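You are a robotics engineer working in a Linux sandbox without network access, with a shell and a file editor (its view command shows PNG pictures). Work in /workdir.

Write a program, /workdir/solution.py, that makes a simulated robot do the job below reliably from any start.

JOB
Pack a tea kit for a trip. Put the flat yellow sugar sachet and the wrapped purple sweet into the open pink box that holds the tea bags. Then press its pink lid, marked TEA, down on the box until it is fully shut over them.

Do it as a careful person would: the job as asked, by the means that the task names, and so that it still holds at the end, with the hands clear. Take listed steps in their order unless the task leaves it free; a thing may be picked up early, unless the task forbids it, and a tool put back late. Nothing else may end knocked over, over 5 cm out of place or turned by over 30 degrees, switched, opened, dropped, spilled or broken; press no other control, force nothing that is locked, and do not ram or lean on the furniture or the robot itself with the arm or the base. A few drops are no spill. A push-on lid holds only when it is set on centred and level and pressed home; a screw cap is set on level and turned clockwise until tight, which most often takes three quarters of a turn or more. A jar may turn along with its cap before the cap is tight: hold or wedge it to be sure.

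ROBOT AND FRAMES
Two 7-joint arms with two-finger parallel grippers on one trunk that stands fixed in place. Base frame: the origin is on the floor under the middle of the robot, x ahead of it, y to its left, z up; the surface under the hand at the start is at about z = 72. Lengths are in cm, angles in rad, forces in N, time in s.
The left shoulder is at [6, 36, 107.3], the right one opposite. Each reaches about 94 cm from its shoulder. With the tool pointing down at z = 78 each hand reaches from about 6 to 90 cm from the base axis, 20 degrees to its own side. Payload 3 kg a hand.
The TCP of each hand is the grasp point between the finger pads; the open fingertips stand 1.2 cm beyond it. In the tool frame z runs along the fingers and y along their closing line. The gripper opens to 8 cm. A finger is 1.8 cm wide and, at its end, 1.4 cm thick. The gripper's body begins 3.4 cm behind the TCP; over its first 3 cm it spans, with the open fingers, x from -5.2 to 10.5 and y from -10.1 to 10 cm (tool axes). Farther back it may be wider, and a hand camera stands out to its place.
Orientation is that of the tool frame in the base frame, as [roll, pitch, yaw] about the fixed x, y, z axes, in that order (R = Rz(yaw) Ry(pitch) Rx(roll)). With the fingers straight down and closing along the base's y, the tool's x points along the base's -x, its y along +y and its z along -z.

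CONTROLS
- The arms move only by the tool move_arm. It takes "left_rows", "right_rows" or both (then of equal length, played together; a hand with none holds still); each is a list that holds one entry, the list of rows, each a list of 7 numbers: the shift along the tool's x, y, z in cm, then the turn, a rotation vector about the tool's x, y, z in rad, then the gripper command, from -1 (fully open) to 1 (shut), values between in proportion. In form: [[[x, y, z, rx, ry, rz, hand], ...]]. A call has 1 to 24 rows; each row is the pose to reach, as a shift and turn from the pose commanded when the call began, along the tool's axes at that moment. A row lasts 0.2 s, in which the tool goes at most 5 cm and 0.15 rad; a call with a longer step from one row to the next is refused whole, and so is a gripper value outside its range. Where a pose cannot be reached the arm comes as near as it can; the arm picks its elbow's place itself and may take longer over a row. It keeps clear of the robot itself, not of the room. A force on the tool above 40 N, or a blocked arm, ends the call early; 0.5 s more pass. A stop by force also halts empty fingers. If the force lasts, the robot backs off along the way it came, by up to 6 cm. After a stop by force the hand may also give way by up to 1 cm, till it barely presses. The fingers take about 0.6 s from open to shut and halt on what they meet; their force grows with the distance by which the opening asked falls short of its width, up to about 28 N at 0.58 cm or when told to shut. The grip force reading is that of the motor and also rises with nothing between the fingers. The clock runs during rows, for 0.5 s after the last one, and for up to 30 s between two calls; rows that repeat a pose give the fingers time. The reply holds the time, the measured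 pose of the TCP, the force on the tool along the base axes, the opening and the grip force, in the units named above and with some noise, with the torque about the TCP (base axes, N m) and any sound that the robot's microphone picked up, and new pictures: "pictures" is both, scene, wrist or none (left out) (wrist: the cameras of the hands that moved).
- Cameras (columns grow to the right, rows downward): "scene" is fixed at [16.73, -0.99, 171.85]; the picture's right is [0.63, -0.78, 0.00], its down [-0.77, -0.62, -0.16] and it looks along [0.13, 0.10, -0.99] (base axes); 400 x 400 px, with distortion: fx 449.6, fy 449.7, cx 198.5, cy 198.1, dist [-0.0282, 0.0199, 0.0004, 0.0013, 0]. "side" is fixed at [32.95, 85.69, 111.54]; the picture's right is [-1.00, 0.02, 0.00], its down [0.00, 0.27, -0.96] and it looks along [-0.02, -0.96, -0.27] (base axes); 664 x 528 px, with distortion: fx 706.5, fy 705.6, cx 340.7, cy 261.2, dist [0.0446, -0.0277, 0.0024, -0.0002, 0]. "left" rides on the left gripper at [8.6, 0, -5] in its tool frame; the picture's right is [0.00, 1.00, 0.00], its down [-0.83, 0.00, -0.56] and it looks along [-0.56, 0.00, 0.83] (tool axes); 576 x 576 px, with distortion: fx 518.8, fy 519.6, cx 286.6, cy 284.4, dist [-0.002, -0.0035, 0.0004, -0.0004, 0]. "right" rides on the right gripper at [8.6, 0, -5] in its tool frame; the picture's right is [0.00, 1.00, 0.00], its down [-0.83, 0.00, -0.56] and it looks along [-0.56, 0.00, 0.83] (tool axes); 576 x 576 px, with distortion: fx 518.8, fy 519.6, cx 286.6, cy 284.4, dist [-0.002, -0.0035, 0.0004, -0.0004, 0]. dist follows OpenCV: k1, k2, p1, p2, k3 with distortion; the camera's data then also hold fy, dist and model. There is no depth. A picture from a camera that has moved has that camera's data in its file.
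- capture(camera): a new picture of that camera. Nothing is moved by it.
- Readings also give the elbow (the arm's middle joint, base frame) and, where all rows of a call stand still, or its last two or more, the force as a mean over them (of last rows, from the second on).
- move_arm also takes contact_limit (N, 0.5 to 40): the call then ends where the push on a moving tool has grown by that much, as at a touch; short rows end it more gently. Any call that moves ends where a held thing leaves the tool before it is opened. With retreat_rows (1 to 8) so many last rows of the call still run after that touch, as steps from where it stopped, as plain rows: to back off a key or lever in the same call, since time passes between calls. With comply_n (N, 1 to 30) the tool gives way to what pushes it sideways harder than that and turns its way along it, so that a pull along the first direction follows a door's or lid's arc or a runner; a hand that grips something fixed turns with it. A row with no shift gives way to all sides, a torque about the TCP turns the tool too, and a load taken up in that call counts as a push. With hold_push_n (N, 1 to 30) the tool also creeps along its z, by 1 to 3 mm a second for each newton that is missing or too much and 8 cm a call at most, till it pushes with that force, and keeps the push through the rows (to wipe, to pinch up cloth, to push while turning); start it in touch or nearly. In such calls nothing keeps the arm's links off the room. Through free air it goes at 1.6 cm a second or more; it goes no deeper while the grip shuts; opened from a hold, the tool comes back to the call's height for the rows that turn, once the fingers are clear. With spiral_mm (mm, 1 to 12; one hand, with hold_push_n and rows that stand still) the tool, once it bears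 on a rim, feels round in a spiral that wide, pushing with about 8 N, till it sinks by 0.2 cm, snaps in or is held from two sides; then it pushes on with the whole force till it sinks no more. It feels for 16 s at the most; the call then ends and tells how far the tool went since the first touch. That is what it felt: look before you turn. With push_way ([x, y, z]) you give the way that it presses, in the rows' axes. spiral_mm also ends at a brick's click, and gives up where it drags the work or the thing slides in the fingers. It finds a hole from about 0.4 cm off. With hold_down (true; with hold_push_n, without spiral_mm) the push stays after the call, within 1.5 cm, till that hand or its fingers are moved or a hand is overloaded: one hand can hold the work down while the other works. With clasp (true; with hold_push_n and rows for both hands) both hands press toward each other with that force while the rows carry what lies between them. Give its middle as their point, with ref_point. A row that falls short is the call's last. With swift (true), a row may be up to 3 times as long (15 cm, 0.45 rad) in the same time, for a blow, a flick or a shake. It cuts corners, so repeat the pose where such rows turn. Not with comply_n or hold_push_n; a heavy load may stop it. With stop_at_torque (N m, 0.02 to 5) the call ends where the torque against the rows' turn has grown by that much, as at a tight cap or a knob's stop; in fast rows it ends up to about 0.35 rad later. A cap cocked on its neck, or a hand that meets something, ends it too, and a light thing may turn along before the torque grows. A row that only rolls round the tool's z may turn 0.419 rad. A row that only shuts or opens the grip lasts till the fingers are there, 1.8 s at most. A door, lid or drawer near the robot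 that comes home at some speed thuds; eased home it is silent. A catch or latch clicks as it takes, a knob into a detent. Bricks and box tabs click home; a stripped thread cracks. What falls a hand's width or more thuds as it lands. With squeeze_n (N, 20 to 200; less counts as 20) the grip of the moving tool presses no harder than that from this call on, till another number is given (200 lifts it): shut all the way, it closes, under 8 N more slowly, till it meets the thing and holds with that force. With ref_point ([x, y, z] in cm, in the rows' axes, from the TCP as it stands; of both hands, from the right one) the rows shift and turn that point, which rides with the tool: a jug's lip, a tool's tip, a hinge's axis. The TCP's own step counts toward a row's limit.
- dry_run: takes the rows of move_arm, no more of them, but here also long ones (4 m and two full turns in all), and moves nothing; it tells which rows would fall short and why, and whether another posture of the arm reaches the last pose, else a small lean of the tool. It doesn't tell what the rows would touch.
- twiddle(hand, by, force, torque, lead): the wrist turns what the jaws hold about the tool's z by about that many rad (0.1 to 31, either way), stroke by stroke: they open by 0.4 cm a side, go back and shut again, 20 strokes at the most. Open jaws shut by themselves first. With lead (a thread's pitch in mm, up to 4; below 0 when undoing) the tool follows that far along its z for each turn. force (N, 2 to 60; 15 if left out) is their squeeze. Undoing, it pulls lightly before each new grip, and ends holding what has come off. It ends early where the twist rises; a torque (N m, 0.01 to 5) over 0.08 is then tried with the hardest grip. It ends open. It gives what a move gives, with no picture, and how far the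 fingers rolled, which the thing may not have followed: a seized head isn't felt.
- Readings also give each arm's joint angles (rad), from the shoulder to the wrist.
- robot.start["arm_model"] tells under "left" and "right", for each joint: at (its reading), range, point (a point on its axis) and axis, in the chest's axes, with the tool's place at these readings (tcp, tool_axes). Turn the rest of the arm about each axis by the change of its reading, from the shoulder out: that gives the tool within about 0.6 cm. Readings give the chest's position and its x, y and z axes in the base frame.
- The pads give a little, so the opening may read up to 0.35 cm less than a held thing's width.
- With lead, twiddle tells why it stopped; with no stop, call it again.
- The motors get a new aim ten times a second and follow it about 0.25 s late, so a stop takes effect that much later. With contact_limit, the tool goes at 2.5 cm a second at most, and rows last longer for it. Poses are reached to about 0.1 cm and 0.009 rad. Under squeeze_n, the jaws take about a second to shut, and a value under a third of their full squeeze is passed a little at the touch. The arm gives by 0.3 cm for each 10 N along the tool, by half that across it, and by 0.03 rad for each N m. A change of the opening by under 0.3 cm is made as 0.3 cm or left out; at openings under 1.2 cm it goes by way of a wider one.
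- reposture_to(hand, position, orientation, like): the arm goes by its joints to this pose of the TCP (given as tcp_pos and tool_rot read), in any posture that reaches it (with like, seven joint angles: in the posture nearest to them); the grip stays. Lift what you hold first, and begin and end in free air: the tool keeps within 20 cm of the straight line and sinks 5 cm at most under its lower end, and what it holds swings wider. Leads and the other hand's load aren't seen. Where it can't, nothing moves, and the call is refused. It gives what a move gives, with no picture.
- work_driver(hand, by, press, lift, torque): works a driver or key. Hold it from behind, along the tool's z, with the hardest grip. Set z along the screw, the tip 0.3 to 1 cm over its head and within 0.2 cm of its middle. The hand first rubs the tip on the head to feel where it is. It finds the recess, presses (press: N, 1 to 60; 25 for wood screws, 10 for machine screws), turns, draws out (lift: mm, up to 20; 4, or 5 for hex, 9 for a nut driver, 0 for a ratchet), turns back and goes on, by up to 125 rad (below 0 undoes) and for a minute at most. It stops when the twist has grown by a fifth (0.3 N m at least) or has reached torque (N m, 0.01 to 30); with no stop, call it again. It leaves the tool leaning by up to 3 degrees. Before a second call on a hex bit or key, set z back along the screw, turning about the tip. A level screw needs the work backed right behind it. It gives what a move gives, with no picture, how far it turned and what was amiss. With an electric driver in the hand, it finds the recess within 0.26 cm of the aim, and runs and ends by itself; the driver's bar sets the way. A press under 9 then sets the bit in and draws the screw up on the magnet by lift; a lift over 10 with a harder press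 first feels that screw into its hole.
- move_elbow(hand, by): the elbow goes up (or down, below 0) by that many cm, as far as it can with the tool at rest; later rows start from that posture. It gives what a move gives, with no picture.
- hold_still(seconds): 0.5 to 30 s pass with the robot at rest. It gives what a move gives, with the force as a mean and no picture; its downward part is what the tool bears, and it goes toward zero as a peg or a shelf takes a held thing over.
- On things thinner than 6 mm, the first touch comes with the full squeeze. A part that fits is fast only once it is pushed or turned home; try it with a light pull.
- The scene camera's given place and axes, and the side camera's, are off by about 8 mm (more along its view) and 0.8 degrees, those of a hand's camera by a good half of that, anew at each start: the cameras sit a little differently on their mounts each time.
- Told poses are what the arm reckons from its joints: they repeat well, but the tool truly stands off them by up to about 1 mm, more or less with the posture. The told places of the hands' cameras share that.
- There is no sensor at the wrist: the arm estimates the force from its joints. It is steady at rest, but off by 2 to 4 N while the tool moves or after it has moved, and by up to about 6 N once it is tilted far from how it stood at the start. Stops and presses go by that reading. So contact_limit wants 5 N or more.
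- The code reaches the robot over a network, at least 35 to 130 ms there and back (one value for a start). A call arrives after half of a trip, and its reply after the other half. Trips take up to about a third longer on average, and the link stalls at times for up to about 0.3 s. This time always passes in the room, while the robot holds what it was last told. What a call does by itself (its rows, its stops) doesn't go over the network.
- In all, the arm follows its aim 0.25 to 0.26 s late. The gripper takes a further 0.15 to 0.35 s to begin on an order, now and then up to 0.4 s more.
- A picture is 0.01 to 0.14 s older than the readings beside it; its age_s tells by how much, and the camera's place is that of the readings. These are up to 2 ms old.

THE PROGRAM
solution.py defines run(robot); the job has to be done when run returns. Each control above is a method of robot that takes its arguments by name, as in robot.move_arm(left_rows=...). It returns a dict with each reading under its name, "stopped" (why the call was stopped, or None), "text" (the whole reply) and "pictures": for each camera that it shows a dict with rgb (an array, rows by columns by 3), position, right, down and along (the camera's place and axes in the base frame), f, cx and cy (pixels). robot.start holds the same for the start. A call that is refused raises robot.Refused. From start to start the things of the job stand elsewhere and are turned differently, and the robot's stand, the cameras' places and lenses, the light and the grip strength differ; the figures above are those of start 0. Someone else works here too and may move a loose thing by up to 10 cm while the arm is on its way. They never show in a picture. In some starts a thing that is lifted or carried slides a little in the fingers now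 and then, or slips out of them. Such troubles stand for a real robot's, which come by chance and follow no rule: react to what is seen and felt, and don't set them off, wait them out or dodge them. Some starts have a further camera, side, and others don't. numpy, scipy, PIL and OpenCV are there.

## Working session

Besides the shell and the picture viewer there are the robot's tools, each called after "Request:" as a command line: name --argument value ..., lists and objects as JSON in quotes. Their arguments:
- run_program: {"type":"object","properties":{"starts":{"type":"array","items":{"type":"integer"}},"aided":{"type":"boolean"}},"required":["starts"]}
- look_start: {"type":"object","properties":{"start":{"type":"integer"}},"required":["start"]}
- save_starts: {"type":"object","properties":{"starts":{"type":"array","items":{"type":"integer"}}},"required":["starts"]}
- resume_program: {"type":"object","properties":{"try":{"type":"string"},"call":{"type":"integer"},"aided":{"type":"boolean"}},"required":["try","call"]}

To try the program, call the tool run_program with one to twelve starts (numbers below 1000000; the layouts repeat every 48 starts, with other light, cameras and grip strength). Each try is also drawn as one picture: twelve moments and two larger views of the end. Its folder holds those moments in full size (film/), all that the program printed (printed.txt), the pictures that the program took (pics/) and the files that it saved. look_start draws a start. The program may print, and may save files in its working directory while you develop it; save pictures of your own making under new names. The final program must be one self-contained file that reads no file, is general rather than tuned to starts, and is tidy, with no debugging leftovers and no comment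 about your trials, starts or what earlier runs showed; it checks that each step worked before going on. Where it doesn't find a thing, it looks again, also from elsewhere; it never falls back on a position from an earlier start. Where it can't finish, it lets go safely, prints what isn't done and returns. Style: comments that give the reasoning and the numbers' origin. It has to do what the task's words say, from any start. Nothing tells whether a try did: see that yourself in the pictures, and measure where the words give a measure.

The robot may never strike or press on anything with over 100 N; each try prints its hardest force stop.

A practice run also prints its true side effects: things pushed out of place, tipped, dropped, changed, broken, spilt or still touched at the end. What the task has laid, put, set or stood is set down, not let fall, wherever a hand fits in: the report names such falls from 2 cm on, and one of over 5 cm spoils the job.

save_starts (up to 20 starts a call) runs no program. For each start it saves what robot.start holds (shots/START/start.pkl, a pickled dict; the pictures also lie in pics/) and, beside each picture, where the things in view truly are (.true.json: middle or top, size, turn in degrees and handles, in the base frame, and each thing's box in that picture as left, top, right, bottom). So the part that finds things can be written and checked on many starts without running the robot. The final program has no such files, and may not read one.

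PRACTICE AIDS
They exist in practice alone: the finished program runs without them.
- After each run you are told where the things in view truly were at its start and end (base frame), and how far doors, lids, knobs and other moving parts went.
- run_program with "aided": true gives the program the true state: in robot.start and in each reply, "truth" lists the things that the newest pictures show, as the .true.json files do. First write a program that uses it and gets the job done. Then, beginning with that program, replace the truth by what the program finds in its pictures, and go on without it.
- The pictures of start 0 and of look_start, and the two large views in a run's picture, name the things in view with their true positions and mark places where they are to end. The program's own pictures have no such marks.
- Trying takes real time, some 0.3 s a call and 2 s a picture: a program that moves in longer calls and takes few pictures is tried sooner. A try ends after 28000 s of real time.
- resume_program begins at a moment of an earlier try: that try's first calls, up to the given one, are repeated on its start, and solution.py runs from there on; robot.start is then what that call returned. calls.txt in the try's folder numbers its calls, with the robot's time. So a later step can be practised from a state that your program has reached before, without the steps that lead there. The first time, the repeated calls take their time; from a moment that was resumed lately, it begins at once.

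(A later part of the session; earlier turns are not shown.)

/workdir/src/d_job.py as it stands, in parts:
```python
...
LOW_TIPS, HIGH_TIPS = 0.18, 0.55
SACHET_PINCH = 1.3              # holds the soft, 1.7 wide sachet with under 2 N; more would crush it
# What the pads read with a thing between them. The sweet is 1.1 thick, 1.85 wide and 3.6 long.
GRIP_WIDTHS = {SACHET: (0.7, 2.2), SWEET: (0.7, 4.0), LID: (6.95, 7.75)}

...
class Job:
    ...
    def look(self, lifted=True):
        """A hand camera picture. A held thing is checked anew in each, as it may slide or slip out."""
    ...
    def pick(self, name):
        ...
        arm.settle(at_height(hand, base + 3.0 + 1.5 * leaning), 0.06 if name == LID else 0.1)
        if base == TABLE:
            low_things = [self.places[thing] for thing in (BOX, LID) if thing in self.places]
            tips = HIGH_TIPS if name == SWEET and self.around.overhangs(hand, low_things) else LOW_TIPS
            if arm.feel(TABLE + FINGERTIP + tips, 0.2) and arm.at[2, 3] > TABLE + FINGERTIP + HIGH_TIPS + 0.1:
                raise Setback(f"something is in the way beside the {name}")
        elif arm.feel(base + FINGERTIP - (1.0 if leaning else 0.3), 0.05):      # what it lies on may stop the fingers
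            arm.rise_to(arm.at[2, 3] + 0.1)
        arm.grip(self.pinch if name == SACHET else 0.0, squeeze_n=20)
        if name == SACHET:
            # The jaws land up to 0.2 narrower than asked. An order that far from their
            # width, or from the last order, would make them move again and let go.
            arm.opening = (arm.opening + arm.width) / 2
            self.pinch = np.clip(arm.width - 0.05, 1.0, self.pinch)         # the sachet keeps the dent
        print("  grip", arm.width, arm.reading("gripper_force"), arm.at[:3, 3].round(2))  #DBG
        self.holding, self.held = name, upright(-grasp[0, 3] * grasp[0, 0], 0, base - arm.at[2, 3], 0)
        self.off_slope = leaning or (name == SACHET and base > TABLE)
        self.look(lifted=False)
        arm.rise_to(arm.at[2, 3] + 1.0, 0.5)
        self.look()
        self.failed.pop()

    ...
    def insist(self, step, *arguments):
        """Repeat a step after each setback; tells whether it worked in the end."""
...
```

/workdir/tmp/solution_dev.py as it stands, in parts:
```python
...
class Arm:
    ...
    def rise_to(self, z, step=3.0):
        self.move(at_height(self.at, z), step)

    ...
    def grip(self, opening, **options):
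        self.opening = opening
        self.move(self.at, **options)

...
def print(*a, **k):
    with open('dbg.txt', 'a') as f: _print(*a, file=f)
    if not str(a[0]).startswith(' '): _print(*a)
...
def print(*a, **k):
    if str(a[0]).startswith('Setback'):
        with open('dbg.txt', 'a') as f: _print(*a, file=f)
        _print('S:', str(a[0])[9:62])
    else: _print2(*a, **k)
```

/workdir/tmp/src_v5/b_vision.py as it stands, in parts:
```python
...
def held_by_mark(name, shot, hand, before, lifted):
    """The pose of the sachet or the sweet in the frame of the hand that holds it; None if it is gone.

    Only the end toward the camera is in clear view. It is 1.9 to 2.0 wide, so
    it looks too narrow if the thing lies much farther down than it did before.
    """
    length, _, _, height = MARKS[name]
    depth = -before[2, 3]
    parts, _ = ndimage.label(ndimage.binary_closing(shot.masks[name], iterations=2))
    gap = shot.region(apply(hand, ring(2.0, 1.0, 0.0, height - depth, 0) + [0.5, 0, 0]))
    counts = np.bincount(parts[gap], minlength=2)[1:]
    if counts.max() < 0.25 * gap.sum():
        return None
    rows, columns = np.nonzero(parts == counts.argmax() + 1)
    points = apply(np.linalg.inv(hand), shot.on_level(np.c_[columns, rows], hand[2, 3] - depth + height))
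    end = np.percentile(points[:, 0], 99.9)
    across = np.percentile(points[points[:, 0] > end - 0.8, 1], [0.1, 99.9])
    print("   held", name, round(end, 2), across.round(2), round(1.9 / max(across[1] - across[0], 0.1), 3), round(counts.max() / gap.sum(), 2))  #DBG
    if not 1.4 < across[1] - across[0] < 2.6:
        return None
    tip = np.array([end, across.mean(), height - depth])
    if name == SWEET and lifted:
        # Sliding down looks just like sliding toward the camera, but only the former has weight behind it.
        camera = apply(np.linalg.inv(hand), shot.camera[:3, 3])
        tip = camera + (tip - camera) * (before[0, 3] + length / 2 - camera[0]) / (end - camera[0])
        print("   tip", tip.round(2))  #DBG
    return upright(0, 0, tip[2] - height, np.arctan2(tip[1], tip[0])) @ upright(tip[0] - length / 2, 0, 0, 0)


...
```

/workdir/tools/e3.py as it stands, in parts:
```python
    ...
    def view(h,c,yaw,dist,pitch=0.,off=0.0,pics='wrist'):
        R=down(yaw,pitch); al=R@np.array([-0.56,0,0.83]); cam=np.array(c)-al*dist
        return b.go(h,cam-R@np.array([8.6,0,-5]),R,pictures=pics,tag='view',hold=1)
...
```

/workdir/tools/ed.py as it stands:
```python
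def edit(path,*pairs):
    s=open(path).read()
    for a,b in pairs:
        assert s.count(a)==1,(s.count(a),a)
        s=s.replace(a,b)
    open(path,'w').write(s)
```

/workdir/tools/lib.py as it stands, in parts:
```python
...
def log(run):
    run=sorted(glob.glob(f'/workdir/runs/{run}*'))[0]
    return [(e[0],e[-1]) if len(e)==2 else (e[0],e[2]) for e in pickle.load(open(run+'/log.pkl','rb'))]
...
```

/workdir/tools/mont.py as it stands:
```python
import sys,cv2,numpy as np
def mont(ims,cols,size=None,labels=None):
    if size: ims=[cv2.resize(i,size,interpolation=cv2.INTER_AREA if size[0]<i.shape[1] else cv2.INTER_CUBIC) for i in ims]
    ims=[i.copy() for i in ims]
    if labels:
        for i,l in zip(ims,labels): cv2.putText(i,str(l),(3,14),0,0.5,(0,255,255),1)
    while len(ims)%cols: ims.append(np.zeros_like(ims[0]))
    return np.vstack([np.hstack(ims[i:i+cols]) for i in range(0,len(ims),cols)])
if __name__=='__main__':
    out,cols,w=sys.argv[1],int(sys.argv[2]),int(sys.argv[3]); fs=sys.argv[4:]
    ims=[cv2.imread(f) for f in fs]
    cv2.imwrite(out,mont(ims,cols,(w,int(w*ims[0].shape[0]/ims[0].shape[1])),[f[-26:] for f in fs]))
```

Request:
run_program --starts '[160,17]' --aided true

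```text
start 160: the program ran to its end; ended at 348 s after 338 calls; force stops 0; side effects: none; picture: runs/031_start160/film.png
truly, at the start (base frame, cm): yellow sugar sachet middle [55.0, -15.0, 72.3]; pink tea box top [43.0, 12.5, 72.3], turned -24.0 degrees; wrapped sweet middle [56.3, 10.3, 72.5], turned -152.0 degrees; pink tea box middle [43.0, 12.5, 74.3], turned -24.0 degrees; tea bag middle [43.0, 12.5, 74.4]; tea bag middle [43.0, 12.5, 73.6]; tea bag middle [43.0, 12.5, 72.8]; pink tea box lid middle [54.0, 24.0, 72.5], turned -90.0 degrees; pink sugar box lid middle [76.5, -10.0, 76.5], turned 28.0 degrees; gold-banded cup middle [69.2, 22.9, 75.5], turned 165.0 degrees; pink sugar box middle [76.5, -10.0, 74.3], turned 28.0 degrees; gold-banded cup middle [71.6, 12.6, 75.5], turned 175.0 degrees
truly, at the end (base frame, cm): yellow sugar sachet middle [55.0, -15.0, 72.3]; pink tea box top [43.0, 12.5, 72.3], turned -24.0 degrees; wrapped sweet middle [56.3, 10.3, 72.5], turned -152.0 degrees; pink tea box middle [43.0, 12.5, 74.3], turned -24.0 degrees; tea bag middle [43.0, 12.5, 74.4]; tea bag middle [43.0, 12.5, 73.6]; tea bag middle [43.0, 12.5, 72.8]; pink tea box lid middle [54.0, 24.0, 72.5], turned -90.0 degrees; pink sugar box lid middle [76.5, -10.0, 76.5], turned 28.0 degrees; gold-banded cup middle [69.2, 22.9, 75.5], turned 165.0 degrees; pink sugar box middle [76.5, -10.0, 74.3], turned 28.0 degrees; gold-banded cup middle [71.6, 12.6, 75.5], turned 175.0 degrees

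start 17: the program ran to its end; ended at 356 s after 338 calls; force stops 0; side effects: none; picture: runs/031_start17/film.png
truly, at the start (base frame, cm): yellow sugar sachet middle [40.0, -10.0, 72.3]; pink tea box top [28.9, -0.9, 72.3], turned -128.0 degrees; wrapped sweet middle [29.8, 12.6, 72.5], turned -76.0 degrees; pink tea box middle [28.9, -0.9, 74.3], turned -128.0 degrees; pink sugar box lid middle [61.5, -5.0, 76.5], turned 28.0 degrees; gold-banded cup middle [54.2, 27.8, 75.5], turned 165.0 degrees; pink sugar box middle [61.5, -5.0, 74.3], turned 28.0 degrees; small paper scrap middle [70.4, 42.7, 72.1], its own corners [[69.9, 43.8, 72.1], [69.9, 41.6, 72.1], [70.9, 41.6, 72.1], [70.9, 43.8, 72.0]], 100% lying open; pink tea box lid middle [39.0, 29.0, 72.5], turned -90.0 degrees; water bottle middle [70.0, -31.0, 82.6], turned -90.0 degrees; sponge middle [57.0, -28.0, 73.6]; gold-banded cup middle [56.6, 17.6, 75.5], turned 175.0 degrees; kettle base contact middle [81.5, -8.0, 74.6], slid to -0.0 (shut 0.0, open 0.4); tea bag middle [28.9, -0.9, 74.4]; black napkin holder middle [72.5, 11.5, 75.7], turned -140.0 degrees; black kettle base middle [81.5, -8.0, 73.2], turned -90.0 degrees
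truly, at the end (base frame, cm): yellow sugar sachet middle [40.0, -10.0, 72.3]; pink tea box top [28.9, -0.9, 72.3], turned -128.0 degrees; wrapped sweet middle [29.8, 12.6, 72.5], turned -76.0 degrees; pink tea box middle [28.9, -0.9, 74.3], turned -128.0 degrees; pink sugar box lid middle [61.5, -5.0, 76.5], turned 28.0 degrees; gold-banded cup middle [54.2, 27.8, 75.5], turned 165.0 degrees; pink sugar box middle [61.5, -5.0, 74.3], turned 28.0 degrees; small paper scrap middle [70.4, 42.7, 72.1], its own corners [[69.9, 43.8, 72.1], [69.9, 41.6, 72.1], [70.9, 41.6, 72.1], [70.9, 43.8, 72.0]], 100% lying open; pink tea box lid middle [39.0, 29.0, 72.5], turned -90.0 degrees; water bottle middle [70.0, -31.0, 82.6], turned -90.0 degrees; sponge middle [57.0, -28.0, 73.6]; gold-banded cup middle [56.6, 17.6, 75.5], turned 175.0 degrees; kettle base contact middle [81.5, -8.0, 74.6], slid to -0.0 (shut 0.0, open 0.4); tea bag middle [28.9, -0.9, 74.4]; black napkin holder middle [72.5, 11.5, 75.7], turned -140.0 degrees; black kettle base middle [81.5, -8.0, 73.2], turned -90.0 degrees
truly, parts that move: kettle base contact slides from 0 (shut) to 4 (open) mm: -0 at the start, -0 to -0 on the way, -0 at the end
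```

```bash
cd /workdir; paste runs/031_start160/grip.txt runs/031_start17/grip.txt | expand -t 52
```

```text
['stopped', 'text', 'every row is in reach', 'truth', 'pictures'] None                                  ['stopped', 'text', 'every row is in reach', 'truth', 'pictures'] None
['stopped', 'text', 'time', 'left_tcp_pos', 'left_tool_rot', 'left_ft_force'] 1.1                       ['stopped', 'text', 'time', 'left_tcp_pos', 'left_tool_rot', 'left_ft_force'] 1.1
plain only 2.79 dt 1.1 1.28 | 1.28 1.28 1.28        plain only 2.82 dt 1.0 1.32 | 1.32 1.32 1.32
plain only 2.79 dt 1.1 1.28 | 1.28 1.28 1.28        plain only 2.82 dt 1.2 1.32 | 1.32 1.32 1.32
plain only 2.79 dt 1.0 1.28 | 1.28 1.28 1.28        plain only 2.82 dt 1.2 1.32 | 1.32 1.32 1.32
plain only 2.79 dt 1.1 1.28 | 1.28 1.28 1.28        plain only 2.82 dt 1.2 1.32 | 1.32 1.32 1.32
plain only 2.79 dt 1.1 1.28 | 1.28 1.28 1.28        plain only 2.82 dt 1.2 1.32 | 1.32 1.32 1.32
plain only 2.79 dt 1.2 1.28 | 1.28 1.28 1.28        plain only 2.82 dt 1.0 1.32 | 1.32 1.32 1.32
plain only 2.79 dt 1.1 1.28 | 1.28 1.28 1.28        plain only 2.82 dt 1.2 1.32 | 1.32 1.32 1.32
plain only 2.79 dt 1.1 1.28 | 1.28 1.28 1.28        plain only 2.82 dt 1.4 1.32 | 1.32 1.32 1.32
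plain only 2.79 dt 1.2 1.28 | 1.28 1.28 1.28        plain only 2.82 dt 1.1 1.32 | 1.32 1.32 1.32
plain only 2.79 dt 1.1 1.28 | 1.28 1.28 1.28        plain only 2.82 dt 1.2 1.32 | 1.32 1.32 1.32
plain only 2.79 dt 1.1 1.28 | 1.28 1.28 1.28        plain only 2.82 dt 1.2 1.32 | 1.32 1.32 1.32
plain only 2.79 dt 1.0 1.28 | 1.28 1.28 1.28        plain only 2.82 dt 1.0 1.32 | 1.32 1.32 1.32
plain only 2.79 dt 1.1 1.28 | 1.28 1.28 1.28        plain only 2.82 dt 1.1 1.32 | 1.32 1.32 1.32
plain only 2.79 dt 1.2 1.28 | 1.28 1.28 1.28        plain only 2.82 dt 1.1 1.32 | 1.32 1.32 1.32
plain moving 2.79 dt 1.3 1.28 | 1.28 1.28 1.28      plain moving 2.82 dt 1.3 1.32 | 1.32 1.32 1.32
plain moving 2.79 dt 1.2 1.28 | 1.28 1.28 1.28      plain moving 2.82 dt 1.2 1.32 | 1.32 1.32 1.32
plain moving 2.79 dt 1.2 1.28 | 1.28 1.28 1.28      plain moving 2.82 dt 1.3 1.32 | 1.32 1.32 1.32
plain moving 2.79 dt 1.3 1.28 | 1.28 1.28 1.28      plain moving 2.82 dt 1.4 1.32 | 1.32 1.32 1.32
plain moving 2.79 dt 1.3 1.28 | 1.28 1.28 1.28      plain moving 2.82 dt 1.3 1.32 | 1.32 1.32 1.32
plain moving 2.79 dt 1.2 1.28 | 1.28 1.28 1.28      plain moving 2.82 dt 1.2 1.32 | 1.32 1.32 1.32
plain moving 2.79 dt 1.2 1.28 | 1.28 1.28 1.28      plain moving 2.82 dt 1.3 1.32 | 1.32 1.32 1.32
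plain moving 2.79 dt 1.3 1.28 | 1.28 1.28 1.28      plain moving 2.82 dt 1.3 1.32 | 1.32 1.32 1.32
plain moving 2.79 dt 1.2 1.28 | 1.28 1.28 1.28      plain moving 2.82 dt 1.2 1.32 | 1.32 1.32 1.32
plain moving 2.79 dt 1.2 1.28 | 1.28 1.28 1.28      plain moving 2.82 dt 1.3 1.32 | 1.32 1.32 1.32
plain moving 2.79 dt 1.3 1.28 | 1.28 1.28 1.28      plain moving 2.82 dt 1.3 1.32 | 1.32 1.32 1.32
plain moving 2.79 dt 1.2 1.28 | 1.28 1.28 1.28      plain moving 2.82 dt 1.3 1.32 | 1.32 1.32 1.32
plain moving 2.79 dt 1.2 1.28 | 1.28 1.28 1.28      plain moving 2.82 dt 1.3 1.32 | 1.32 1.32 1.32
plain moving 2.79 dt 1.3 1.28 | 1.28 1.28 1.28      plain moving 2.82 dt 1.2 1.32 | 1.32 1.32 1.32
sq only 2.79 dt 1.5 1.28 | 1.28 1.28 1.28           sq only 2.82 dt 1.6 1.32 | 1.32 1.32 1.32
sq only 2.79 dt 1.5 1.28 | 1.28 1.28 1.28           sq only 2.82 dt 1.4 1.32 | 1.32 1.32 1.32
sq only 2.79 dt 1.6 1.28 | 1.28 1.28 1.28           sq only 2.82 dt 1.6 1.32 | 1.32 1.32 1.32
sq only 2.79 dt 1.3 1.26 | 1.26 1.26 1.26           sq only 2.82 dt 1.4 1.32 | 1.32 1.32 1.32
sq only 2.75 dt 1.5 1.26 | 1.26 1.26 1.26           sq only 2.82 dt 1.6 1.32 | 1.32 1.32 1.32
sq only 2.75 dt 1.4 1.26 | 1.26 1.26 1.26           sq only 2.82 dt 1.4 1.32 | 1.32 1.32 1.32
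sq only 2.75 dt 1.5 1.26 | 1.26 1.26 1.26           sq only 2.82 dt 1.3 1.36 | 1.36 1.36 1.36
sq only 2.75 dt 1.3 1.32 | 1.32 1.32 1.32           sq only 2.76 dt 1.5 1.26 | 1.26 1.26 1.26
sq only 2.81 dt 1.4 1.28 | 1.28 1.28 1.28           sq only 2.76 dt 1.4 1.26 | 1.26 1.26 1.26
sq only 2.77 dt 1.6 1.28 | 1.28 1.28 1.28           sq only 2.76 dt 1.5 1.26 | 1.26 1.26 1.26
sq only 2.77 dt 1.3 1.3 | 1.30 1.30 1.30            sq only 2.76 dt 1.3 1.26 | 1.26 1.26 1.26
sq only 2.81 dt 1.3 1.26 | 1.26 1.26 1.26           sq only 2.76 dt 1.3 1.32 | 1.32 1.32 1.32
sq only 2.77 dt 1.6 1.26 | 1.26 1.26 1.26           sq only 2.82 dt 1.5 1.32 | 1.32 1.32 1.32
sq only 2.77 dt 1.3 1.32 | 1.32 1.32 1.32           sq only 2.82 dt 1.6 1.32 | 1.32 1.32 1.32
sq moving 2.83 dt 1.3 1.32 | 1.32 1.32 1.32         sq moving 2.82 dt 1.2 1.32 | 1.32 1.32 1.32
sq moving 2.83 dt 1.2 1.26 | 1.26 1.26 1.26         sq moving 2.82 dt 1.3 1.36 | 1.36 1.36 1.36
sq moving 2.75 dt 1.2 1.41 | 1.41 1.41 1.41         sq moving 2.76 dt 1.3 1.26 | 1.26 1.26 1.26
sq moving 2.81 dt 1.2 1.3 | 1.30 1.30 1.30          sq moving 2.76 dt 1.3 1.32 | 1.32 1.32 1.32
sq moving 2.81 dt 1.3 1.3 | 1.30 1.30 1.30          sq moving 2.82 dt 1.3 1.32 | 1.32 1.32 1.32
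sq moving 2.81 dt 1.2 1.26 | 1.26 1.26 1.26         sq moving 2.84 dt 1.2 1.32 | 1.32 1.32 1.32
sq moving 2.77 dt 1.2 1.26 | 1.26 1.26 1.26         sq moving 2.84 dt 1.3 1.32 | 1.32 1.32 1.32
sq moving 2.77 dt 1.3 1.26 | 1.26 1.26 1.26         sq moving 2.84 dt 1.3 1.32 | 1.32 1.32 1.32
sq moving 2.77 dt 1.2 1.28 | 1.28 1.28 1.28         sq moving 2.84 dt 1.3 1.32 | 1.32 1.32 1.32
sq moving 2.77 dt 1.2 1.28 | 1.28 1.28 1.28         sq moving 2.84 dt 1.2 1.32 | 1.32 1.32 1.32
sq moving 2.79 dt 1.3 1.28 | 1.28 1.28 1.28         sq moving 2.84 dt 1.3 1.32 | 1.32 1.32 1.32
sq moving 2.79 dt 1.2 1.45 | 1.45 1.45 1.45         sq moving 2.84 dt 1.3 1.36 | 1.36 1.36 1.36
sq moving 2.83 dt 1.2 1.34 | 1.34 1.34 1.34         sq moving 2.84 dt 1.3 1.4 | 1.40 1.40 1.40
sq moving 2.83 dt 1.2 1.26 | 1.26 1.26 1.26         sq moving 2.8 dt 1.3 1.3 | 1.30 1.30 1.30
```

```bash
cd /workdir; grep -h "held sachet" runs/02[0-9]_*/dbg.txt runs/030*/dbg.txt | python -c "
import sys,numpy as np
r=np.array([float(l.split()[-2]) for l in sys.stdin]); print(len(r)); print(np.histogram(r,np.arange(0.9,1.3,0.02)))"; grep -H "held sachet" runs/02[0-9]_*/dbg.txt runs/030*/dbg.txt | awk '{r=$(NF-1); if (r>1.06||r<0.97) print}' | grep -v "start152\|start160" | head -40
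```

```text
runs/020_start0/dbg.txt:   held sachet 5.05 [-0.94  0.94] 1.008
runs/020_start0/dbg.txt:   held sachet 5.05 [-0.72  1.14] 1.018
runs/020_start0/dbg.txt:   held sachet 5.03 [-0.73  1.15] 1.011
runs/020_start0/dbg.txt:   held sachet 3.79 [-0.8   1.07] 1.016
runs/020_start10/dbg.txt:   held sachet 5.07 [-0.88  1.  ] 1.009
runs/020_start11/dbg.txt:   held sachet 5.09 [-0.94  0.96] 1.003
runs/020_start11/dbg.txt:   held sachet 5.08 [-1.02  0.88] 1.003
runs/020_start11/dbg.txt:   held sachet 5.08 [-1.02  0.88] 1.001
runs/020_start11/dbg.txt:   held sachet 3.88 [-0.98  0.88] 1.024
runs/020_start12/dbg.txt:   held sachet 5.12 [-0.98  0.88] 1.017
runs/020_start12/dbg.txt:   held sachet 5.14 [-0.97  0.88] 1.023
runs/020_start12/dbg.txt:   held sachet 3.92 [-0.95  0.88] 1.035
runs/020_start13/dbg.txt:   held sachet 5.16 [-0.94  0.93] 1.012
runs/020_start13/dbg.txt:   held sachet 5.18 [-0.96  0.88] 1.034
runs/020_start13/dbg.txt:   held sachet 5.15 [-0.97  0.89] 1.022
runs/020_start13/dbg.txt:   held sachet 3.88 [-0.94  0.87] 1.046
runs/020_start2/dbg.txt:   held sachet 5.0 [-0.97  0.91] 1.007
runs/020_start2/dbg.txt:   held sachet 5.03 [-0.72  1.13] 1.024
runs/020_start2/dbg.txt:   held sachet 5.03 [-0.73  1.14] 1.016
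runs/020_start3/dbg.txt:   held sachet 5.05 [-0.67  1.18] 1.028
runs/020_start3/dbg.txt:   held sachet 5.05 [-0.67  1.18] 1.028
runs/020_start3/dbg.txt:   held sachet 3.95 [-0.73  1.13] 1.022
runs/020_start4/dbg.txt:   held sachet 5.11 [-0.96  0.93] 1.007
runs/020_start4/dbg.txt:   held sachet 5.11 [-0.93  0.93] 1.024
runs/020_start4/dbg.txt:   held sachet 5.11 [-0.93  0.92] 1.025
runs/020_start4/dbg.txt:   held sachet 3.77 [-0.92  0.82] 1.092
runs/020_start5/dbg.txt:   held sachet 5.11 [-0.98  0.91] 1.002
runs/020_start5/dbg.txt:   held sachet 5.13 [-1.01  0.87] 1.009
runs/020_start5/dbg.txt:   held sachet 5.14 [-1.01  0.87] 1.009
runs/020_start5/dbg.txt:   held sachet 4.09 [-1.    0.89] 1.008
runs/020_start6/dbg.txt:   held sachet 5.13 [-0.97  0.92] 1.006
runs/020_start6/dbg.txt:   held sachet 5.13 [-0.8   1.07] 1.017
runs/020_start6/dbg.txt:   held sachet 5.09 [-0.8   1.07] 1.014
runs/020_start6/dbg.txt:   held sachet 3.83 [-0.83  1.  ] 1.039
runs/020_start7/dbg.txt:   held sachet 5.08 [-0.96  0.93] 1.004
runs/020_start7/dbg.txt:   held sachet 5.04 [-0.96  0.9 ] 1.022
runs/020_start7/dbg.txt:   held sachet 5.05 [-0.96  0.9 ] 1.019
runs/020_start7/dbg.txt:   held sachet 3.58 [-0.94  0.92] 1.026
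runs/020_start9/dbg.txt:   held sachet 5.1 [-0.92  0.96] 1.01
runs/020_start9/dbg.txt:   held sachet 5.06 [-0.94  0.91] 1.028Traceback (most recent call last):
  File "<string>", line 3, in <module>
    r=np.array([float(l.split()[-2]) for l in sys.stdin]); print(len(r)); print(np.histogram(r,np.arange(0.9,1.3,0.02)))
                ~~~~~^^^^^^^^^^^^^^^
ValueError: could not convert string to float: '0.94]'
```

```bash
cd /workdir; python - <<'E'
import glob,re,numpy as np
A=[];B=[]
for f in sorted(glob.glob('runs/02[0-9]_*/dbg.txt')+glob.glob('runs/030*/dbg.txt')):
    L=open(f).read().split('\n')
    for i,l in enumerate(L):
        m=re.match(r'\s+held sachet (\S+) \[.*\] (\S+)',l)
        if m:
            r=float(m[2]); inbox=L[i-1].startswith('  down')
            (B if inbox else A).append(r)
            if r>1.06 and not inbox and 'start152' not in f and 'start160' not in f: print(f,l)
for X in (A,B): print(len(X),np.histogram(X,np.arange(0.94,1.3,0.02))[0])
E
```

```text
runs/021_start17/dbg.txt    held sachet 5.58 [-0.84  0.8 ] 1.161 0.98
runs/021_start24/dbg.txt    held sachet 5.49 [-0.86  0.79] 1.158 1.0
runs/021_start25/dbg.txt    held sachet 5.41 [-0.74  0.87] 1.179 0.98
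runs/022_start17/dbg.txt    held sachet 5.45 [-0.93  0.7 ] 1.166 0.93
runs/023_start17/dbg.txt    held sachet 5.57 [-0.85  0.8 ] 1.153 1.0
runs/025_start66/dbg.txt    held sachet 5.27 [-0.86  0.93] 1.061 0.99
runs/025_start66/dbg.txt    held sachet 5.29 [-0.75  1.03] 1.065 0.98
runs/025_start66/dbg.txt    held sachet 5.29 [-0.75  1.03] 1.066 0.98
runs/025_start66/dbg.txt    held sachet 5.3 [-0.84  0.94] 1.069 0.99
runs/025_start66/dbg.txt    held sachet 5.23 [-0.78  1.  ] 1.067 0.99
runs/025_start66/dbg.txt    held sachet 5.23 [-0.78  1.  ] 1.067 0.99
runs/025_start66/dbg.txt    held sachet 5.3 [-0.76  1.03] 1.061 0.95
runs/025_start66/dbg.txt    held sachet 5.3 [-0.76  1.03] 1.061 0.95
462 [  0   0  31 191 154  59   8   0   0   1   7   5   6   0   0   0   0   0]
80 [ 0  0  3 12 39 19  5  1  1  0  0  0  0  0  0  0  0  0]
```

```bash
cd /workdir; python - <<'E'
import sys; sys.path.insert(0,'tools')
from ed import edit
edit('src/d_job.py',
('''SACHET_PINCH = 1.3              # holds the soft, 1.7 wide sachet with under 2 N; more would crush it
''','''SACHET_PINCH = 1.35             # holds the soft, 1.7 wide sachet with under 2 N; more would crease it
'''),
('SACHET: (0.7, 2.2)','SACHET: (0.5, 2.2)'),
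('''        arm.grip(self.pinch if name == SACHET else 0.0, squeeze_n=20)
        if name == SACHET:
            # The jaws land up to 0.2 narrower than asked. An order that far from their
            # width, or from the last order, would make them move again and let go.
            arm.opening = (arm.opening + arm.width) / 2
            self.pinch = np.clip(arm.width - 0.05, 1.0, self.pinch)         # the sachet keeps the dent
''','''        if name == SACHET:
            arm.grip(self.pinch, squeeze_n=200)         # under a limit on their force the jaws would overshoot
            self.pinch = max(self.pinch - 0.13, 0.7)    # the sachet keeps the dent
        else:
            arm.grip(0.0, squeeze_n=20)
'''),
('''        arm.rise_to(arm.at[2, 3] + 1.0, 0.5)
        self.look()
''','''        arm.rise_to(arm.at[2, 3] + 2.0, 0.5)
        self.look()
'''))
edit('src/b_vision.py',
('''    Only the end toward the camera is in clear view. It is 1.9 to 2.0 wide, so
    it looks too narrow if the thing lies much farther down than it did before.
''','''    Only the end toward the camera is in clear view. It is 1.9 to 2.0 wide, and
    seems 1.45 wide if the hand has risen by 2 without it.
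'''),
('1.4 < across[1]','1.6 < across[1]'))
E
cat > tools/x7.py <<'E'

def run(robot):
    job=Job(robot)
    job.insist(job.find,BOX)
    job.arms[0].grip(8.0,squeeze_n=20) if robot.start['left_tcp_pos'][0]*100%2<1 else None
    for k in range(3):
        job.insist(job.pick,SACHET)
        job.arm.rise_to(80); job.look()
        job.insist(job.lay_aside,True)
    job.insist(job.pack,SACHET)
E
cat tools/devtail.py; tools/build.sh tools/x7.py
```

```text
# ---- development logging (never part of the final file)
import pickle as _pk, time as _tm, traceback as _tb
class _Log:
    def __init__(s, robot):
        s._r = robot; s.start = robot.start; s.Refused = robot.Refused; s.log = [('start', {}, robot.start)]
    def __getattr__(s, n):
        f = getattr(s._r, n)
        def call(**k):
            r = f(**k)
            st = [x.name for x in _tb.extract_stack()[:-1] if 'solution' in x.filename or x.filename.startswith('<')]
            s.log.append(('/'.join(st[2:]), {a: b for a, b in k.items()}, r))
            return r
        return call
np.set_printoptions(suppress=True, linewidth=200, legacy="1.25")
_run = run
def run(robot):
    g = _Log(robot)
    try:
        _run(g)
    finally:
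        _pk.dump(g.log, open('log.pkl', 'wb'))
_print = print
def print(*a, **k):
    with open('dbg.txt', 'a') as f: _print(*a, file=f)
    if not str(a[0]).startswith(' '): _print(*a)
_print2 = print
def print(*a, **k):
    if str(a[0]).startswith('Setback'):
        with open('dbg.txt', 'a') as f: _print(*a, file=f)
        _print('S:', str(a[0])[9:62])
    else: _print2(*a, **k)
1273 solution.py
```

Request:
run_program --starts '[160,152,17,24,25,150]' --aided true

```text
start 160: the program ran to its end; ended at 254 s after 139 calls; force stops 0; side effects: none; picture: runs/032_start160/film.png
truly, at the start (base frame, cm): yellow sugar sachet middle [55.0, -15.0, 72.3]; pink tea box top [43.0, 12.5, 72.3], turned -24.0 degrees; wrapped sweet middle [56.3, 10.3, 72.5], turned -152.0 degrees; pink tea box middle [43.0, 12.5, 74.3], turned -24.0 degrees; tea bag middle [43.0, 12.5, 74.4]; tea bag middle [43.0, 12.5, 73.6]; tea bag middle [43.0, 12.5, 72.8]; pink tea box lid middle [54.0, 24.0, 72.5], turned -90.0 degrees; pink sugar box lid middle [76.5, -10.0, 76.5], turned 28.0 degrees; gold-banded cup middle [69.2, 22.9, 75.5], turned 165.0 degrees; pink sugar box middle [76.5, -10.0, 74.3], turned 28.0 degrees; gold-banded cup middle [71.6, 12.6, 75.5], turned 175.0 degrees
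truly, at the end (base frame, cm): yellow sugar sachet middle [43.1, 12.4, 75.1]; pink tea box top [43.0, 12.5, 72.3], turned -25.0 degrees; wrapped sweet middle [56.3, 10.3, 72.5], turned -152.0 degrees; pink tea box middle [43.0, 12.5, 74.3], turned -25.0 degrees; tea bag middle [43.0, 12.5, 74.3]; tea bag middle [43.0, 12.5, 73.6]; tea bag middle [43.0, 12.5, 72.8]; pink tea box lid middle [54.0, 24.0, 72.5], turned -90.0 degrees; gold-banded cup middle [69.2, 22.9, 75.5], turned 165.0 degrees; gold-banded cup middle [71.6, 12.6, 75.5], turned 175.0 degrees; pink sugar box lid middle [76.5, -10.0, 76.5], turned 28.0 degrees; pink sugar box middle [76.5, -10.0, 74.3], turned 28.0 degrees
truly, parts that move: kettle base contact slides from 0 (shut) to 4 (open) mm: -0 at the start, -0 to -0 on the way, -0 at the end

start 152: the program ran to its end; ended at 252 s after 138 calls; force stops 0; side effects: none; picture: runs/032_start152/film.png
truly, at the start (base frame, cm): yellow sugar sachet middle [40.0, -20.0, 72.3]; pink tea box top [28.2, 19.8, 72.3], turned 142.0 degrees; wrapped sweet middle [53.3, -18.6, 72.5], turned 99.0 degrees; pink tea box middle [28.2, 19.8, 74.3], turned 142.0 degrees; pink sugar box lid middle [61.5, -15.0, 76.5], turned 28.0 degrees; pink sugar box middle [61.5, -15.0, 74.3], turned 28.0 degrees; water bottle middle [70.0, -41.0, 82.6], turned -90.0 degrees; kettle base contact middle [81.5, -18.0, 74.6], slid to -0.0 (shut 0.0, open 0.4); gold-banded cup middle [54.2, 17.9, 75.5], turned 165.0 degrees; small paper scrap middle [70.4, 32.7, 72.1], its own corners [[69.9, 33.8, 72.1], [69.9, 31.6, 72.1], [70.9, 31.6, 72.1], [70.9, 33.8, 72.0]], 100% lying open; black napkin holder middle [72.5, 1.5, 75.7], turned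 -140.0 degrees; black kettle base middle [81.5, -18.0, 73.2], turned -90.0 degrees; gold-banded cup middle [56.6, 7.6, 75.5], turned 175.0 degrees; sponge middle [57.0, -38.0, 73.6]; pink tea box lid middle [39.0, 19.0, 72.5], turned -90.0 degrees
truly, at the end (base frame, cm): yellow sugar sachet middle [28.2, 19.7, 75.1]; pink tea box top [28.2, 19.8, 72.3], turned 142.0 degrees; wrapped sweet middle [53.3, -18.6, 72.5], turned 99.0 degrees; pink tea box middle [28.2, 19.8, 74.3], turned 142.0 degrees; tea bag middle [28.2, 19.8, 74.3]; tea bag middle [28.2, 19.8, 73.6]; tea bag middle [28.2, 19.8, 72.8]; pink tea box lid middle [39.0, 19.0, 72.5], turned -90.0 degrees; gold-banded cup middle [54.2, 17.9, 75.5], turned 165.0 degrees; gold-banded cup middle [56.6, 7.6, 75.5], turned 175.0 degrees; clear zip bag middle [68.1, 75.5, 72.9]; paper napkin middle [67.7, 75.4, 72.5], its own corners [[63.2, 80.7, 72.4], [64.9, 69.0, 72.5], [72.2, 70.0, 72.5], [70.6, 81.7, 72.5]], 100% lying open
truly, parts that move: kettle base contact slides from 0 (shut) to 4 (open) mm: -0 at the start, -0 to -0 on the way, -0 at the end

start 17: the program ran to its end; ended at 252 s after 139 calls; force stops 0; side effects: none; picture: runs/032_start17/film.png
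truly, at the start (base frame, cm): yellow sugar sachet middle [40.0, -10.0, 72.3]; pink tea box top [28.9, -0.9, 72.3], turned -128.0 degrees; wrapped sweet middle [29.8, 12.6, 72.5], turned -76.0 degrees; pink tea box middle [28.9, -0.9, 74.3], turned -128.0 degrees; pink sugar box lid middle [61.5, -5.0, 76.5], turned 28.0 degrees; gold-banded cup middle [54.2, 27.8, 75.5], turned 165.0 degrees; pink sugar box middle [61.5, -5.0, 74.3], turned 28.0 degrees; small paper scrap middle [70.4, 42.7, 72.1], its own corners [[69.9, 43.8, 72.1], [69.9, 41.6, 72.1], [70.9, 41.6, 72.1], [70.9, 43.8, 72.0]], 100% lying open; pink tea box lid middle [39.0, 29.0, 72.5], turned -90.0 degrees; water bottle middle [70.0, -31.0, 82.6], turned -90.0 degrees; sponge middle [57.0, -28.0, 73.6]; gold-banded cup middle [56.6, 17.6, 75.5], turned 175.0 degrees; kettle base contact middle [81.5, -8.0, 74.6], slid to -0.0 (shut 0.0, open 0.4); tea bag middle [28.9, -0.9, 74.4]; black napkin holder middle [72.5, 11.5, 75.7], turned -140.0 degrees; black kettle base middle [81.5, -8.0, 73.2], turned -90.0 degrees
truly, at the end (base frame, cm): yellow sugar sachet middle [28.9, -1.0, 75.2]; pink tea box top [28.9, -0.9, 72.3], turned -128.0 degrees; wrapped sweet middle [29.8, 12.6, 72.5], turned -76.0 degrees; pink tea box middle [28.9, -0.9, 74.3], turned -128.0 degrees; tea bag middle [28.9, -0.9, 74.3]; tea bag middle [28.9, -0.9, 73.6]; tea bag middle [28.9, -0.9, 72.8]; teaspoon middle [60.0, -46.0, 72.7], turned 3.0 degrees; pink sugar box lid middle [61.5, -5.0, 76.5], turned 28.0 degrees; teaspoon middle [59.0, -41.0, 72.7], turned -1.0 degrees; pink tea box lid middle [39.0, 29.0, 72.5], turned -90.0 degrees; pink sugar box middle [61.5, -5.0, 74.3], turned 28.0 degrees; lid middle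 [70.0, -31.0, 93.0], turned -90.0 degrees; gold-banded cup middle [56.6, 17.6, 75.5], turned 175.0 degrees; sponge middle [57.0, -28.0, 73.6]
truly, parts that move: kettle base contact slides from 0 (shut) to 4 (open) mm: -0 at the start, -0 to -0 on the way, -0 at the end

start 24: the program ran to its end; ended at 287 s after 158 calls; force stops 0; side effects: none; picture: runs/032_start24/film.png
truly, at the start (base frame, cm): yellow sugar sachet middle [40.0, -15.0, 72.3]; pink tea box top [30.7, 5.0, 72.3], turned 122.0 degrees; wrapped sweet middle [50.6, -16.7, 72.5], turned 57.0 degrees; pink tea box middle [30.7, 5.0, 74.3], turned 122.0 degrees; gold-banded cup middle [54.2, 22.8, 75.5], turned 165.0 degrees; lid middle [70.0, -36.0, 93.0], turned -90.0 degrees; pink tea box lid middle [39.0, 24.0, 72.5], turned -90.0 degrees; gold-banded cup middle [56.6, 12.6, 75.5], turned 175.0 degrees; pink sugar box lid middle [61.5, -10.0, 76.5], turned 28.0 degrees; pink sugar box middle [61.5, -10.0, 74.3], turned 28.0 degrees; water bottle middle [70.0, -36.0, 82.6], turned -90.0 degrees; tea bag middle [30.7, 5.0, 74.4]; sponge middle [57.0, -33.0, 73.6]; small paper scrap middle [70.4, 37.7, 72.1], its own corners [[69.9, 38.8, 72.1], [69.9, 36.6, 72.1], [70.9, 36.6, 72.1], [70.9, 38.8, 72.0]], 100% lying open; kettle base contact middle [81.5, -13.0, 74.6], slid to -0.0 (shut 0.0, open 0.4); black napkin holder middle [72.5, 6.5, 75.7], turned -140.0 degrees
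truly, at the end (base frame, cm): yellow sugar sachet middle [30.7, 4.9, 75.1]; pink tea box top [30.7, 5.0, 72.3], turned 122.0 degrees; wrapped sweet middle [50.6, -16.7, 72.5], turned 57.0 degrees; pink tea box middle [30.7, 5.0, 74.3], turned 122.0 degrees; tea bag middle [30.7, 5.0, 74.3]; tea bag middle [30.7, 5.0, 73.6]; tea bag middle [30.7, 5.0, 72.8]; pink tea box lid middle [39.0, 24.0, 72.5], turned -90.0 degrees; gold-banded cup middle [56.6, 12.6, 75.5], turned 175.0 degrees; gold-banded cup middle [54.2, 22.8, 75.5], turned 165.0 degrees; pink sugar box lid middle [61.5, -10.0, 76.5], turned 28.0 degrees; teaspoon middle [60.0, -51.0, 72.7], turned 3.0 degrees; pink sugar box middle [61.5, -10.0, 74.3], turned 28.0 degrees; teaspoon middle [59.0, -46.0, 72.7], turned -1.0 degrees; lid middle [70.0, -36.0, 93.0], turned -90.0 degrees; sponge middle [57.0, -33.0, 73.6]
truly, parts that move: kettle base contact slides from 0 (shut) to 4 (open) mm: -0 at the start, -0 to -0 on the way, -0 at the end
S: the sachet is not in the fingers.

start 25: the program crashed; ended at 123 s after 70 calls; force stops 0; side effects: none; picture: runs/032_start25/film.png
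truly, at the start (base frame, cm): yellow sugar sachet middle [35.0, -10.0, 72.3]; pink tea box top [36.0, 16.1, 72.3], turned 102.0 degrees; wrapped sweet middle [22.8, 19.0, 72.5], turned -98.0 degrees; pink tea box middle [36.0, 16.1, 74.3], turned 102.0 degrees; pink sugar box lid middle [56.5, -5.0, 76.5], turned 28.0 degrees; gold-banded cup middle [49.2, 27.9, 75.5], turned 165.0 degrees; pink sugar box middle [56.5, -5.0, 74.3], turned 28.0 degrees; black napkin holder middle [67.5, 11.5, 75.7], turned -140.0 degrees; small paper scrap middle [65.4, 42.7, 72.1], its own corners [[64.9, 43.8, 72.1], [64.9, 41.6, 72.1], [65.9, 41.6, 72.1], [65.9, 43.8, 72.0]], 100% lying open; gold-banded cup middle [51.6, 17.6, 75.5], turned 175.0 degrees; pink tea box lid middle [34.0, 29.0, 72.5], turned -90.0 degrees; lid middle [65.0, -31.0, 93.0], turned -90.0 degrees; kettle base contact middle [76.5, -8.0, 74.6], slid to -0.0 (shut 0.0, open 0.4); black kettle base middle [76.5, -8.0, 73.2], turned -90.0 degrees; tea bag middle [36.0, 16.1, 74.4]; water bottle middle [65.0, -31.0, 82.6], turned -90.0 degrees
truly, at the end (base frame, cm): yellow sugar sachet middle [35.4, -10.1, 72.5]; pink tea box top [36.0, 16.1, 72.3], turned 102.0 degrees; wrapped sweet middle [22.8, 19.0, 72.5], turned -98.0 degrees; pink tea box middle [36.0, 16.1, 74.3], turned 102.0 degrees; pink sugar box lid middle [56.5, -5.0, 76.5], turned 28.0 degrees; pink sugar box middle [56.5, -5.0, 74.3], turned 28.0 degrees; sponge middle [52.0, -28.0, 73.6]; tea bag middle [36.0, 16.1, 74.4]; gold-banded cup middle [51.6, 17.6, 75.5], turned 175.0 degrees; water bottle middle [65.0, -31.0, 82.6], turned -90.0 degrees; lid middle [65.0, -31.0, 93.0], turned -90.0 degrees; teaspoon middle [54.0, -41.0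, 72.7], turned -1.0 degrees; black napkin holder middle [67.5, 11.5, 75.7], turned -140.0 degrees; pink tea box lid middle [34.0, 29.0, 72.5], turned -90.0 degrees; gold-banded cup middle [49.2, 27.9, 75.5], turned 165.0 degrees; kettle base contact middle [76.5, -8.0, 74.6], slid to -0.0 (shut 0.0, open 0.4)
truly, parts that move: kettle base contact slides from 0 (shut) to 4 (open) mm: -0 at the start, -0 to -0 on the way, -0 at the end
Traceback (most recent call last):
  File "solution.py", line 1261, in run
    _run(g)
    ~~~~^^^
  File "solution.py", line 1238, in run
    job.arm.rise_to(80); job.look()
                         ~~~~~~~~^^
  File "solution.py", line 818, in look
    raise Setback(f"the {name} is not in the fingers")
<run_path>.Setback: the sachet is not in the fingers

start 150: the program ran to its end; ended at 294 s after 157 calls; force stops 0; side effects: none; picture: runs/032_start150/film.png
truly, at the start (base frame, cm): yellow sugar sachet middle [40.0, -10.0, 72.3]; pink tea box top [27.6, 16.5, 72.3], turned -110.0 degrees; wrapped sweet middle [25.8, -10.2, 72.5], turned 31.0 degrees; pink tea box middle [27.6, 16.5, 74.3], turned -110.0 degrees; pink tea box lid middle [39.0, 29.0, 72.5], turned -90.0 degrees; gold-banded cup middle [54.2, 27.9, 75.5], turned 165.0 degrees; gold-banded cup middle [56.6, 17.6, 75.5], turned 175.0 degrees; tea bag middle [27.6, 16.5, 74.4]; tea bag middle [27.6, 16.5, 73.6]; pink sugar box lid middle [61.5, -5.0, 76.5], turned 28.0 degrees; pink sugar box middle [61.5, -5.0, 74.3], turned 28.0 degrees; small paper scrap middle [70.4, 42.7, 72.1], its own corners [[69.9, 43.8, 72.1], [69.9, 41.6, 72.1], [70.9, 41.6, 72.1], [70.9, 43.8, 72.0]], 100% lying open; sponge middle [57.0, -28.0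, 73.6]
truly, at the end (base frame, cm): yellow sugar sachet middle [27.6, 16.6, 75.2]; pink tea box top [27.6, 16.5, 72.3], turned -109.0 degrees; wrapped sweet middle [25.8, -10.2, 72.5], turned 31.0 degrees; pink tea box middle [27.6, 16.5, 74.3], turned -109.0 degrees; tea bag middle [27.6, 16.5, 74.3]; tea bag middle [27.6, 16.5, 73.6]; tea bag middle [27.6, 16.5, 72.8]; pink tea box lid middle [39.0, 29.0, 72.5], turned -90.0 degrees; gold-banded cup middle [54.2, 27.9, 75.5], turned 165.0 degrees; gold-banded cup middle [56.6, 17.6, 75.5], turned 175.0 degrees; pink sugar box lid middle [61.5, -5.0, 76.5], turned 28.0 degrees
S: the sachet is not in the fingers.
```

```bash
cd /workdir/tools; cat > pinch2.py <<'E'
from lib import *
for run in sorted(glob.glob(f'/workdir/runs/{sys.argv[1]}*')):
    print(run.split('/')[-1])
    L=pickle.load(open(run+'/log.pkl','rb'))
    for i,(t,k,r) in enumerate(L):
        if 'pick/grip' in t:
            h='left' if 'left_rows' in k else 'right'
            if (1-k[h+'_rows'][0][-1][6])*4<0.5: continue
            out=[]
            for j in range(i,i+5):
                kk=L[j][1]
                if h+'_rows' in kk: out.append('%.2f>%.2f F%.1f %.1fs'%((1-kk[h+'_rows'][0][-1][6])*4,L[j][2][h+'_grip_width'],L[j][2][h+'_gripper_force'],L[j][2]['time']-L[j-1][2]['time']))
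            s=[[x for x in L[j][2].get('truth',[]) if 'sachet' in x['name'] and 'top_z' in x] for j in (i+1,i+3)]
            print('  ',i,' | '.join(out),s[0] and s[0][0]['top_z'],s[1] and s[1][0]['centre'][2])
E
python pinch2.py 032
```

```text
032_start150
   35 1.35>1.19 F2.0 1.0s | 1.35>1.19 F1.3 0.8s | 1.35>1.48 F0.0 2.0s | 1.35>1.48 F0.1 0.8s | 2.18>2.18 F0.1 1.3s 73.0 72.4
   57 1.22>1.06 F1.2 1.5s | 1.22>1.06 F1.9 0.8s | 1.22>1.04 F1.8 1.7s | 1.22>1.04 F1.7 0.8s | 1.22>1.04 F0.8 1.1s 73.0 74.3
   83 1.09>1.08 F0.8 1.3s | 1.09>1.08 F0.8 0.8s | 1.09>1.08 F1.0 1.7s | 1.09>1.08 F1.2 0.8s | 1.09>1.08 F0.9 1.1s 73.1 74.4
   109 0.96>1.01 F1.4 1.2s | 0.96>1.01 F1.3 0.9s | 0.96>1.01 F0.7 1.4s | 0.96>1.01 F0.9 0.9s | 0.96>1.01 F1.5 1.0s 73.2 74.4
   135 0.83>0.85 F2.1 1.2s | 0.83>0.85 F2.5 0.9s | 0.83>0.85 F1.9 1.6s | 0.83>0.85 F2.6 0.9s | 0.83>0.85 F2.3 1.2s 73.2 74.4
032_start152
   35 1.35>1.22 F1.5 1.1s | 1.35>1.22 F1.7 0.8s | 1.35>1.22 F1.2 1.6s | 1.35>1.22 F1.1 0.7s | 1.35>1.22 F1.3 1.0s 72.9 74.3
   62 1.22>1.22 F1.2 1.1s | 1.22>1.22 F0.8 0.8s | 1.22>1.22 F1.0 1.6s | 1.22>1.22 F1.0 0.7s | 1.22>1.22 F1.9 1.0s 72.9 74.3
   89 1.09>1.14 F0.6 1.9s | 1.09>1.14 F0.3 0.7s | 1.09>1.14 F1.0 1.6s | 1.09>1.14 F0.9 0.8s | 1.09>1.14 F0.4 1.0s 73.1 74.4
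   116 0.96>0.91 F2.1 1.1s | 0.96>0.91 F2.2 0.8s | 0.96>0.91 F1.9 1.6s | 0.96>0.91 F2.0 0.7s | 0.96>0.91 F2.2 1.2s 73.1 74.3
032_start160
   35 1.35>1.36 F1.5 0.9s | 1.35>1.36 F1.2 0.7s | 1.35>1.36 F0.7 1.4s | 1.35>1.36 F1.1 0.8s | 1.35>1.36 F1.3 0.9s 72.8 74.3
   62 1.22>1.13 F1.2 1.1s | 1.22>1.13 F1.4 0.8s | 1.22>1.13 F1.5 1.4s | 1.22>1.13 F1.6 0.7s | 1.22>1.13 F1.4 1.0s 73.0 74.4
   89 1.09>1.13 F1.1 1.8s | 1.09>1.13 F0.5 0.7s | 1.09>1.13 F0.5 1.4s | 1.09>1.13 F1.2 0.8s | 1.09>1.13 F0.9 1.0s 73.0 74.3
   116 0.96>0.92 F2.6 1.2s | 0.96>0.92 F1.2 0.7s | 0.96>0.92 F1.8 1.6s | 0.96>0.92 F2.2 0.7s | 0.96>0.92 F1.1 1.4s 73.1 74.3
032_start17
   36 1.35>1.34 F1.4 1.0s | 1.35>1.32 F0.9 0.7s | 1.35>1.32 F1.2 1.7s | 1.35>1.32 F1.4 0.7s | 1.35>1.32 F1.1 1.0s 72.8 74.3
   63 1.22>1.04 F1.9 1.0s | 1.22>1.16 F0.5 1.5s | 1.22>1.16 F0.8 1.4s | 1.22>1.16 F1.1 0.7s | 1.22>1.16 F1.2 1.0s 73.0 74.3
   90 1.09>1.08 F1.2 1.2s | 1.09>1.08 F1.7 0.8s | 1.09>1.08 F1.9 1.4s | 1.09>1.08 F1.9 0.7s | 1.09>1.08 F1.6 1.0s 73.0 74.4
   117 0.96>0.56 F5.0 1.9s | 0.96>0.94 F1.2 0.7s | 0.96>0.96 F1.3 1.6s | 0.96>0.96 F1.7 0.8s | 0.96>0.96 F1.3 1.0s 73.2 74.4
032_start24
   35 1.35>1.36 F0.5 1.2s | 1.35>1.36 F0.8 0.7s | 1.35>1.36 F2.0 1.6s | 1.35>1.36 F0.7 0.8s | 1.35>1.36 F1.1 1.0s 72.8 74.3
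   62 1.22>1.06 F2.0 1.1s | 1.22>1.06 F0.8 0.8s | 1.22>1.34 F0.0 1.9s | 1.22>1.34 F0.1 0.7s | 2.04>2.03 F0.1 1.3s 73.0 72.4
   84 1.09>1.09 F1.6 1.2s | 1.09>1.09 F1.4 0.7s | 1.09>1.09 F1.7 1.7s | 1.09>1.09 F1.7 0.7s | 1.09>1.09 F1.6 1.0s 73.0 74.4
   110 0.96>1.02 F1.7 1.0s | 0.96>1.02 F1.3 0.7s | 0.96>1.02 F1.9 1.6s | 0.96>1.02 F2.0 0.8s | 0.96>1.02 F2.1 1.0s 73.0 74.4
   136 0.83>0.90 F2.1 1.0s | 0.83>0.90 F2.3 0.8s | 0.83>0.90 F2.5 1.4s | 0.83>0.90 F2.4 0.7s | 0.83>0.90 F2.6 1.2s 73.1 74.4
032_start25
   36 1.35>1.36 F1.2 1.2s | 1.35>1.36 F1.4 0.7s | 1.35>1.36 F1.3 1.5s | 1.35>1.36 F1.4 0.7s | 1.35>1.36 F1.3 1.2s 72.8 74.3
   63 1.22>1.06 F1.3 1.1s | 1.22>1.06 F1.6 0.8s | 1.22>1.04 F1.2 1.4s | 1.22>1.04 F1.5 0.7s | 1.22>1.04 F0.7 1.0s 73.0 74.4
```

```bash
cd /workdir; cat > solution.py <<'E'
import numpy as np
def run(robot):
    out=open('grip.txt','w')
    def mv(w,dx=0.0,n=1,**k):
        return robot.move_arm(left_rows=[[[dx*(i+1)/n,0,0,0,0,0,1-w/4] for i in range(n)]],**k)
    sgn=1
    for w0 in (1.5,1.3,1.15,0.9):
        for d in (-0.22,-0.18,-0.14,-0.11,-0.08,-0.05,-0.02,0.02,0.05,0.08,0.11,0.14,0.18,0.22):
            mv(2.8); r=mv(w0); s='%.2f>%.2f d%+.2f'%(w0,r['left_grip_width'],d)
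            for dx,n in ((0,1),(0,1),(1,3)):
                t=r['time']; sgn=-sgn if dx else sgn
                r=mv(w0+d,dx*sgn,n); s+=' | %.2f %.1fs'%(r['left_grip_width'],r['time']-t)
            print(s,file=out)
    out.close()
E
```

```text
(no output)
```

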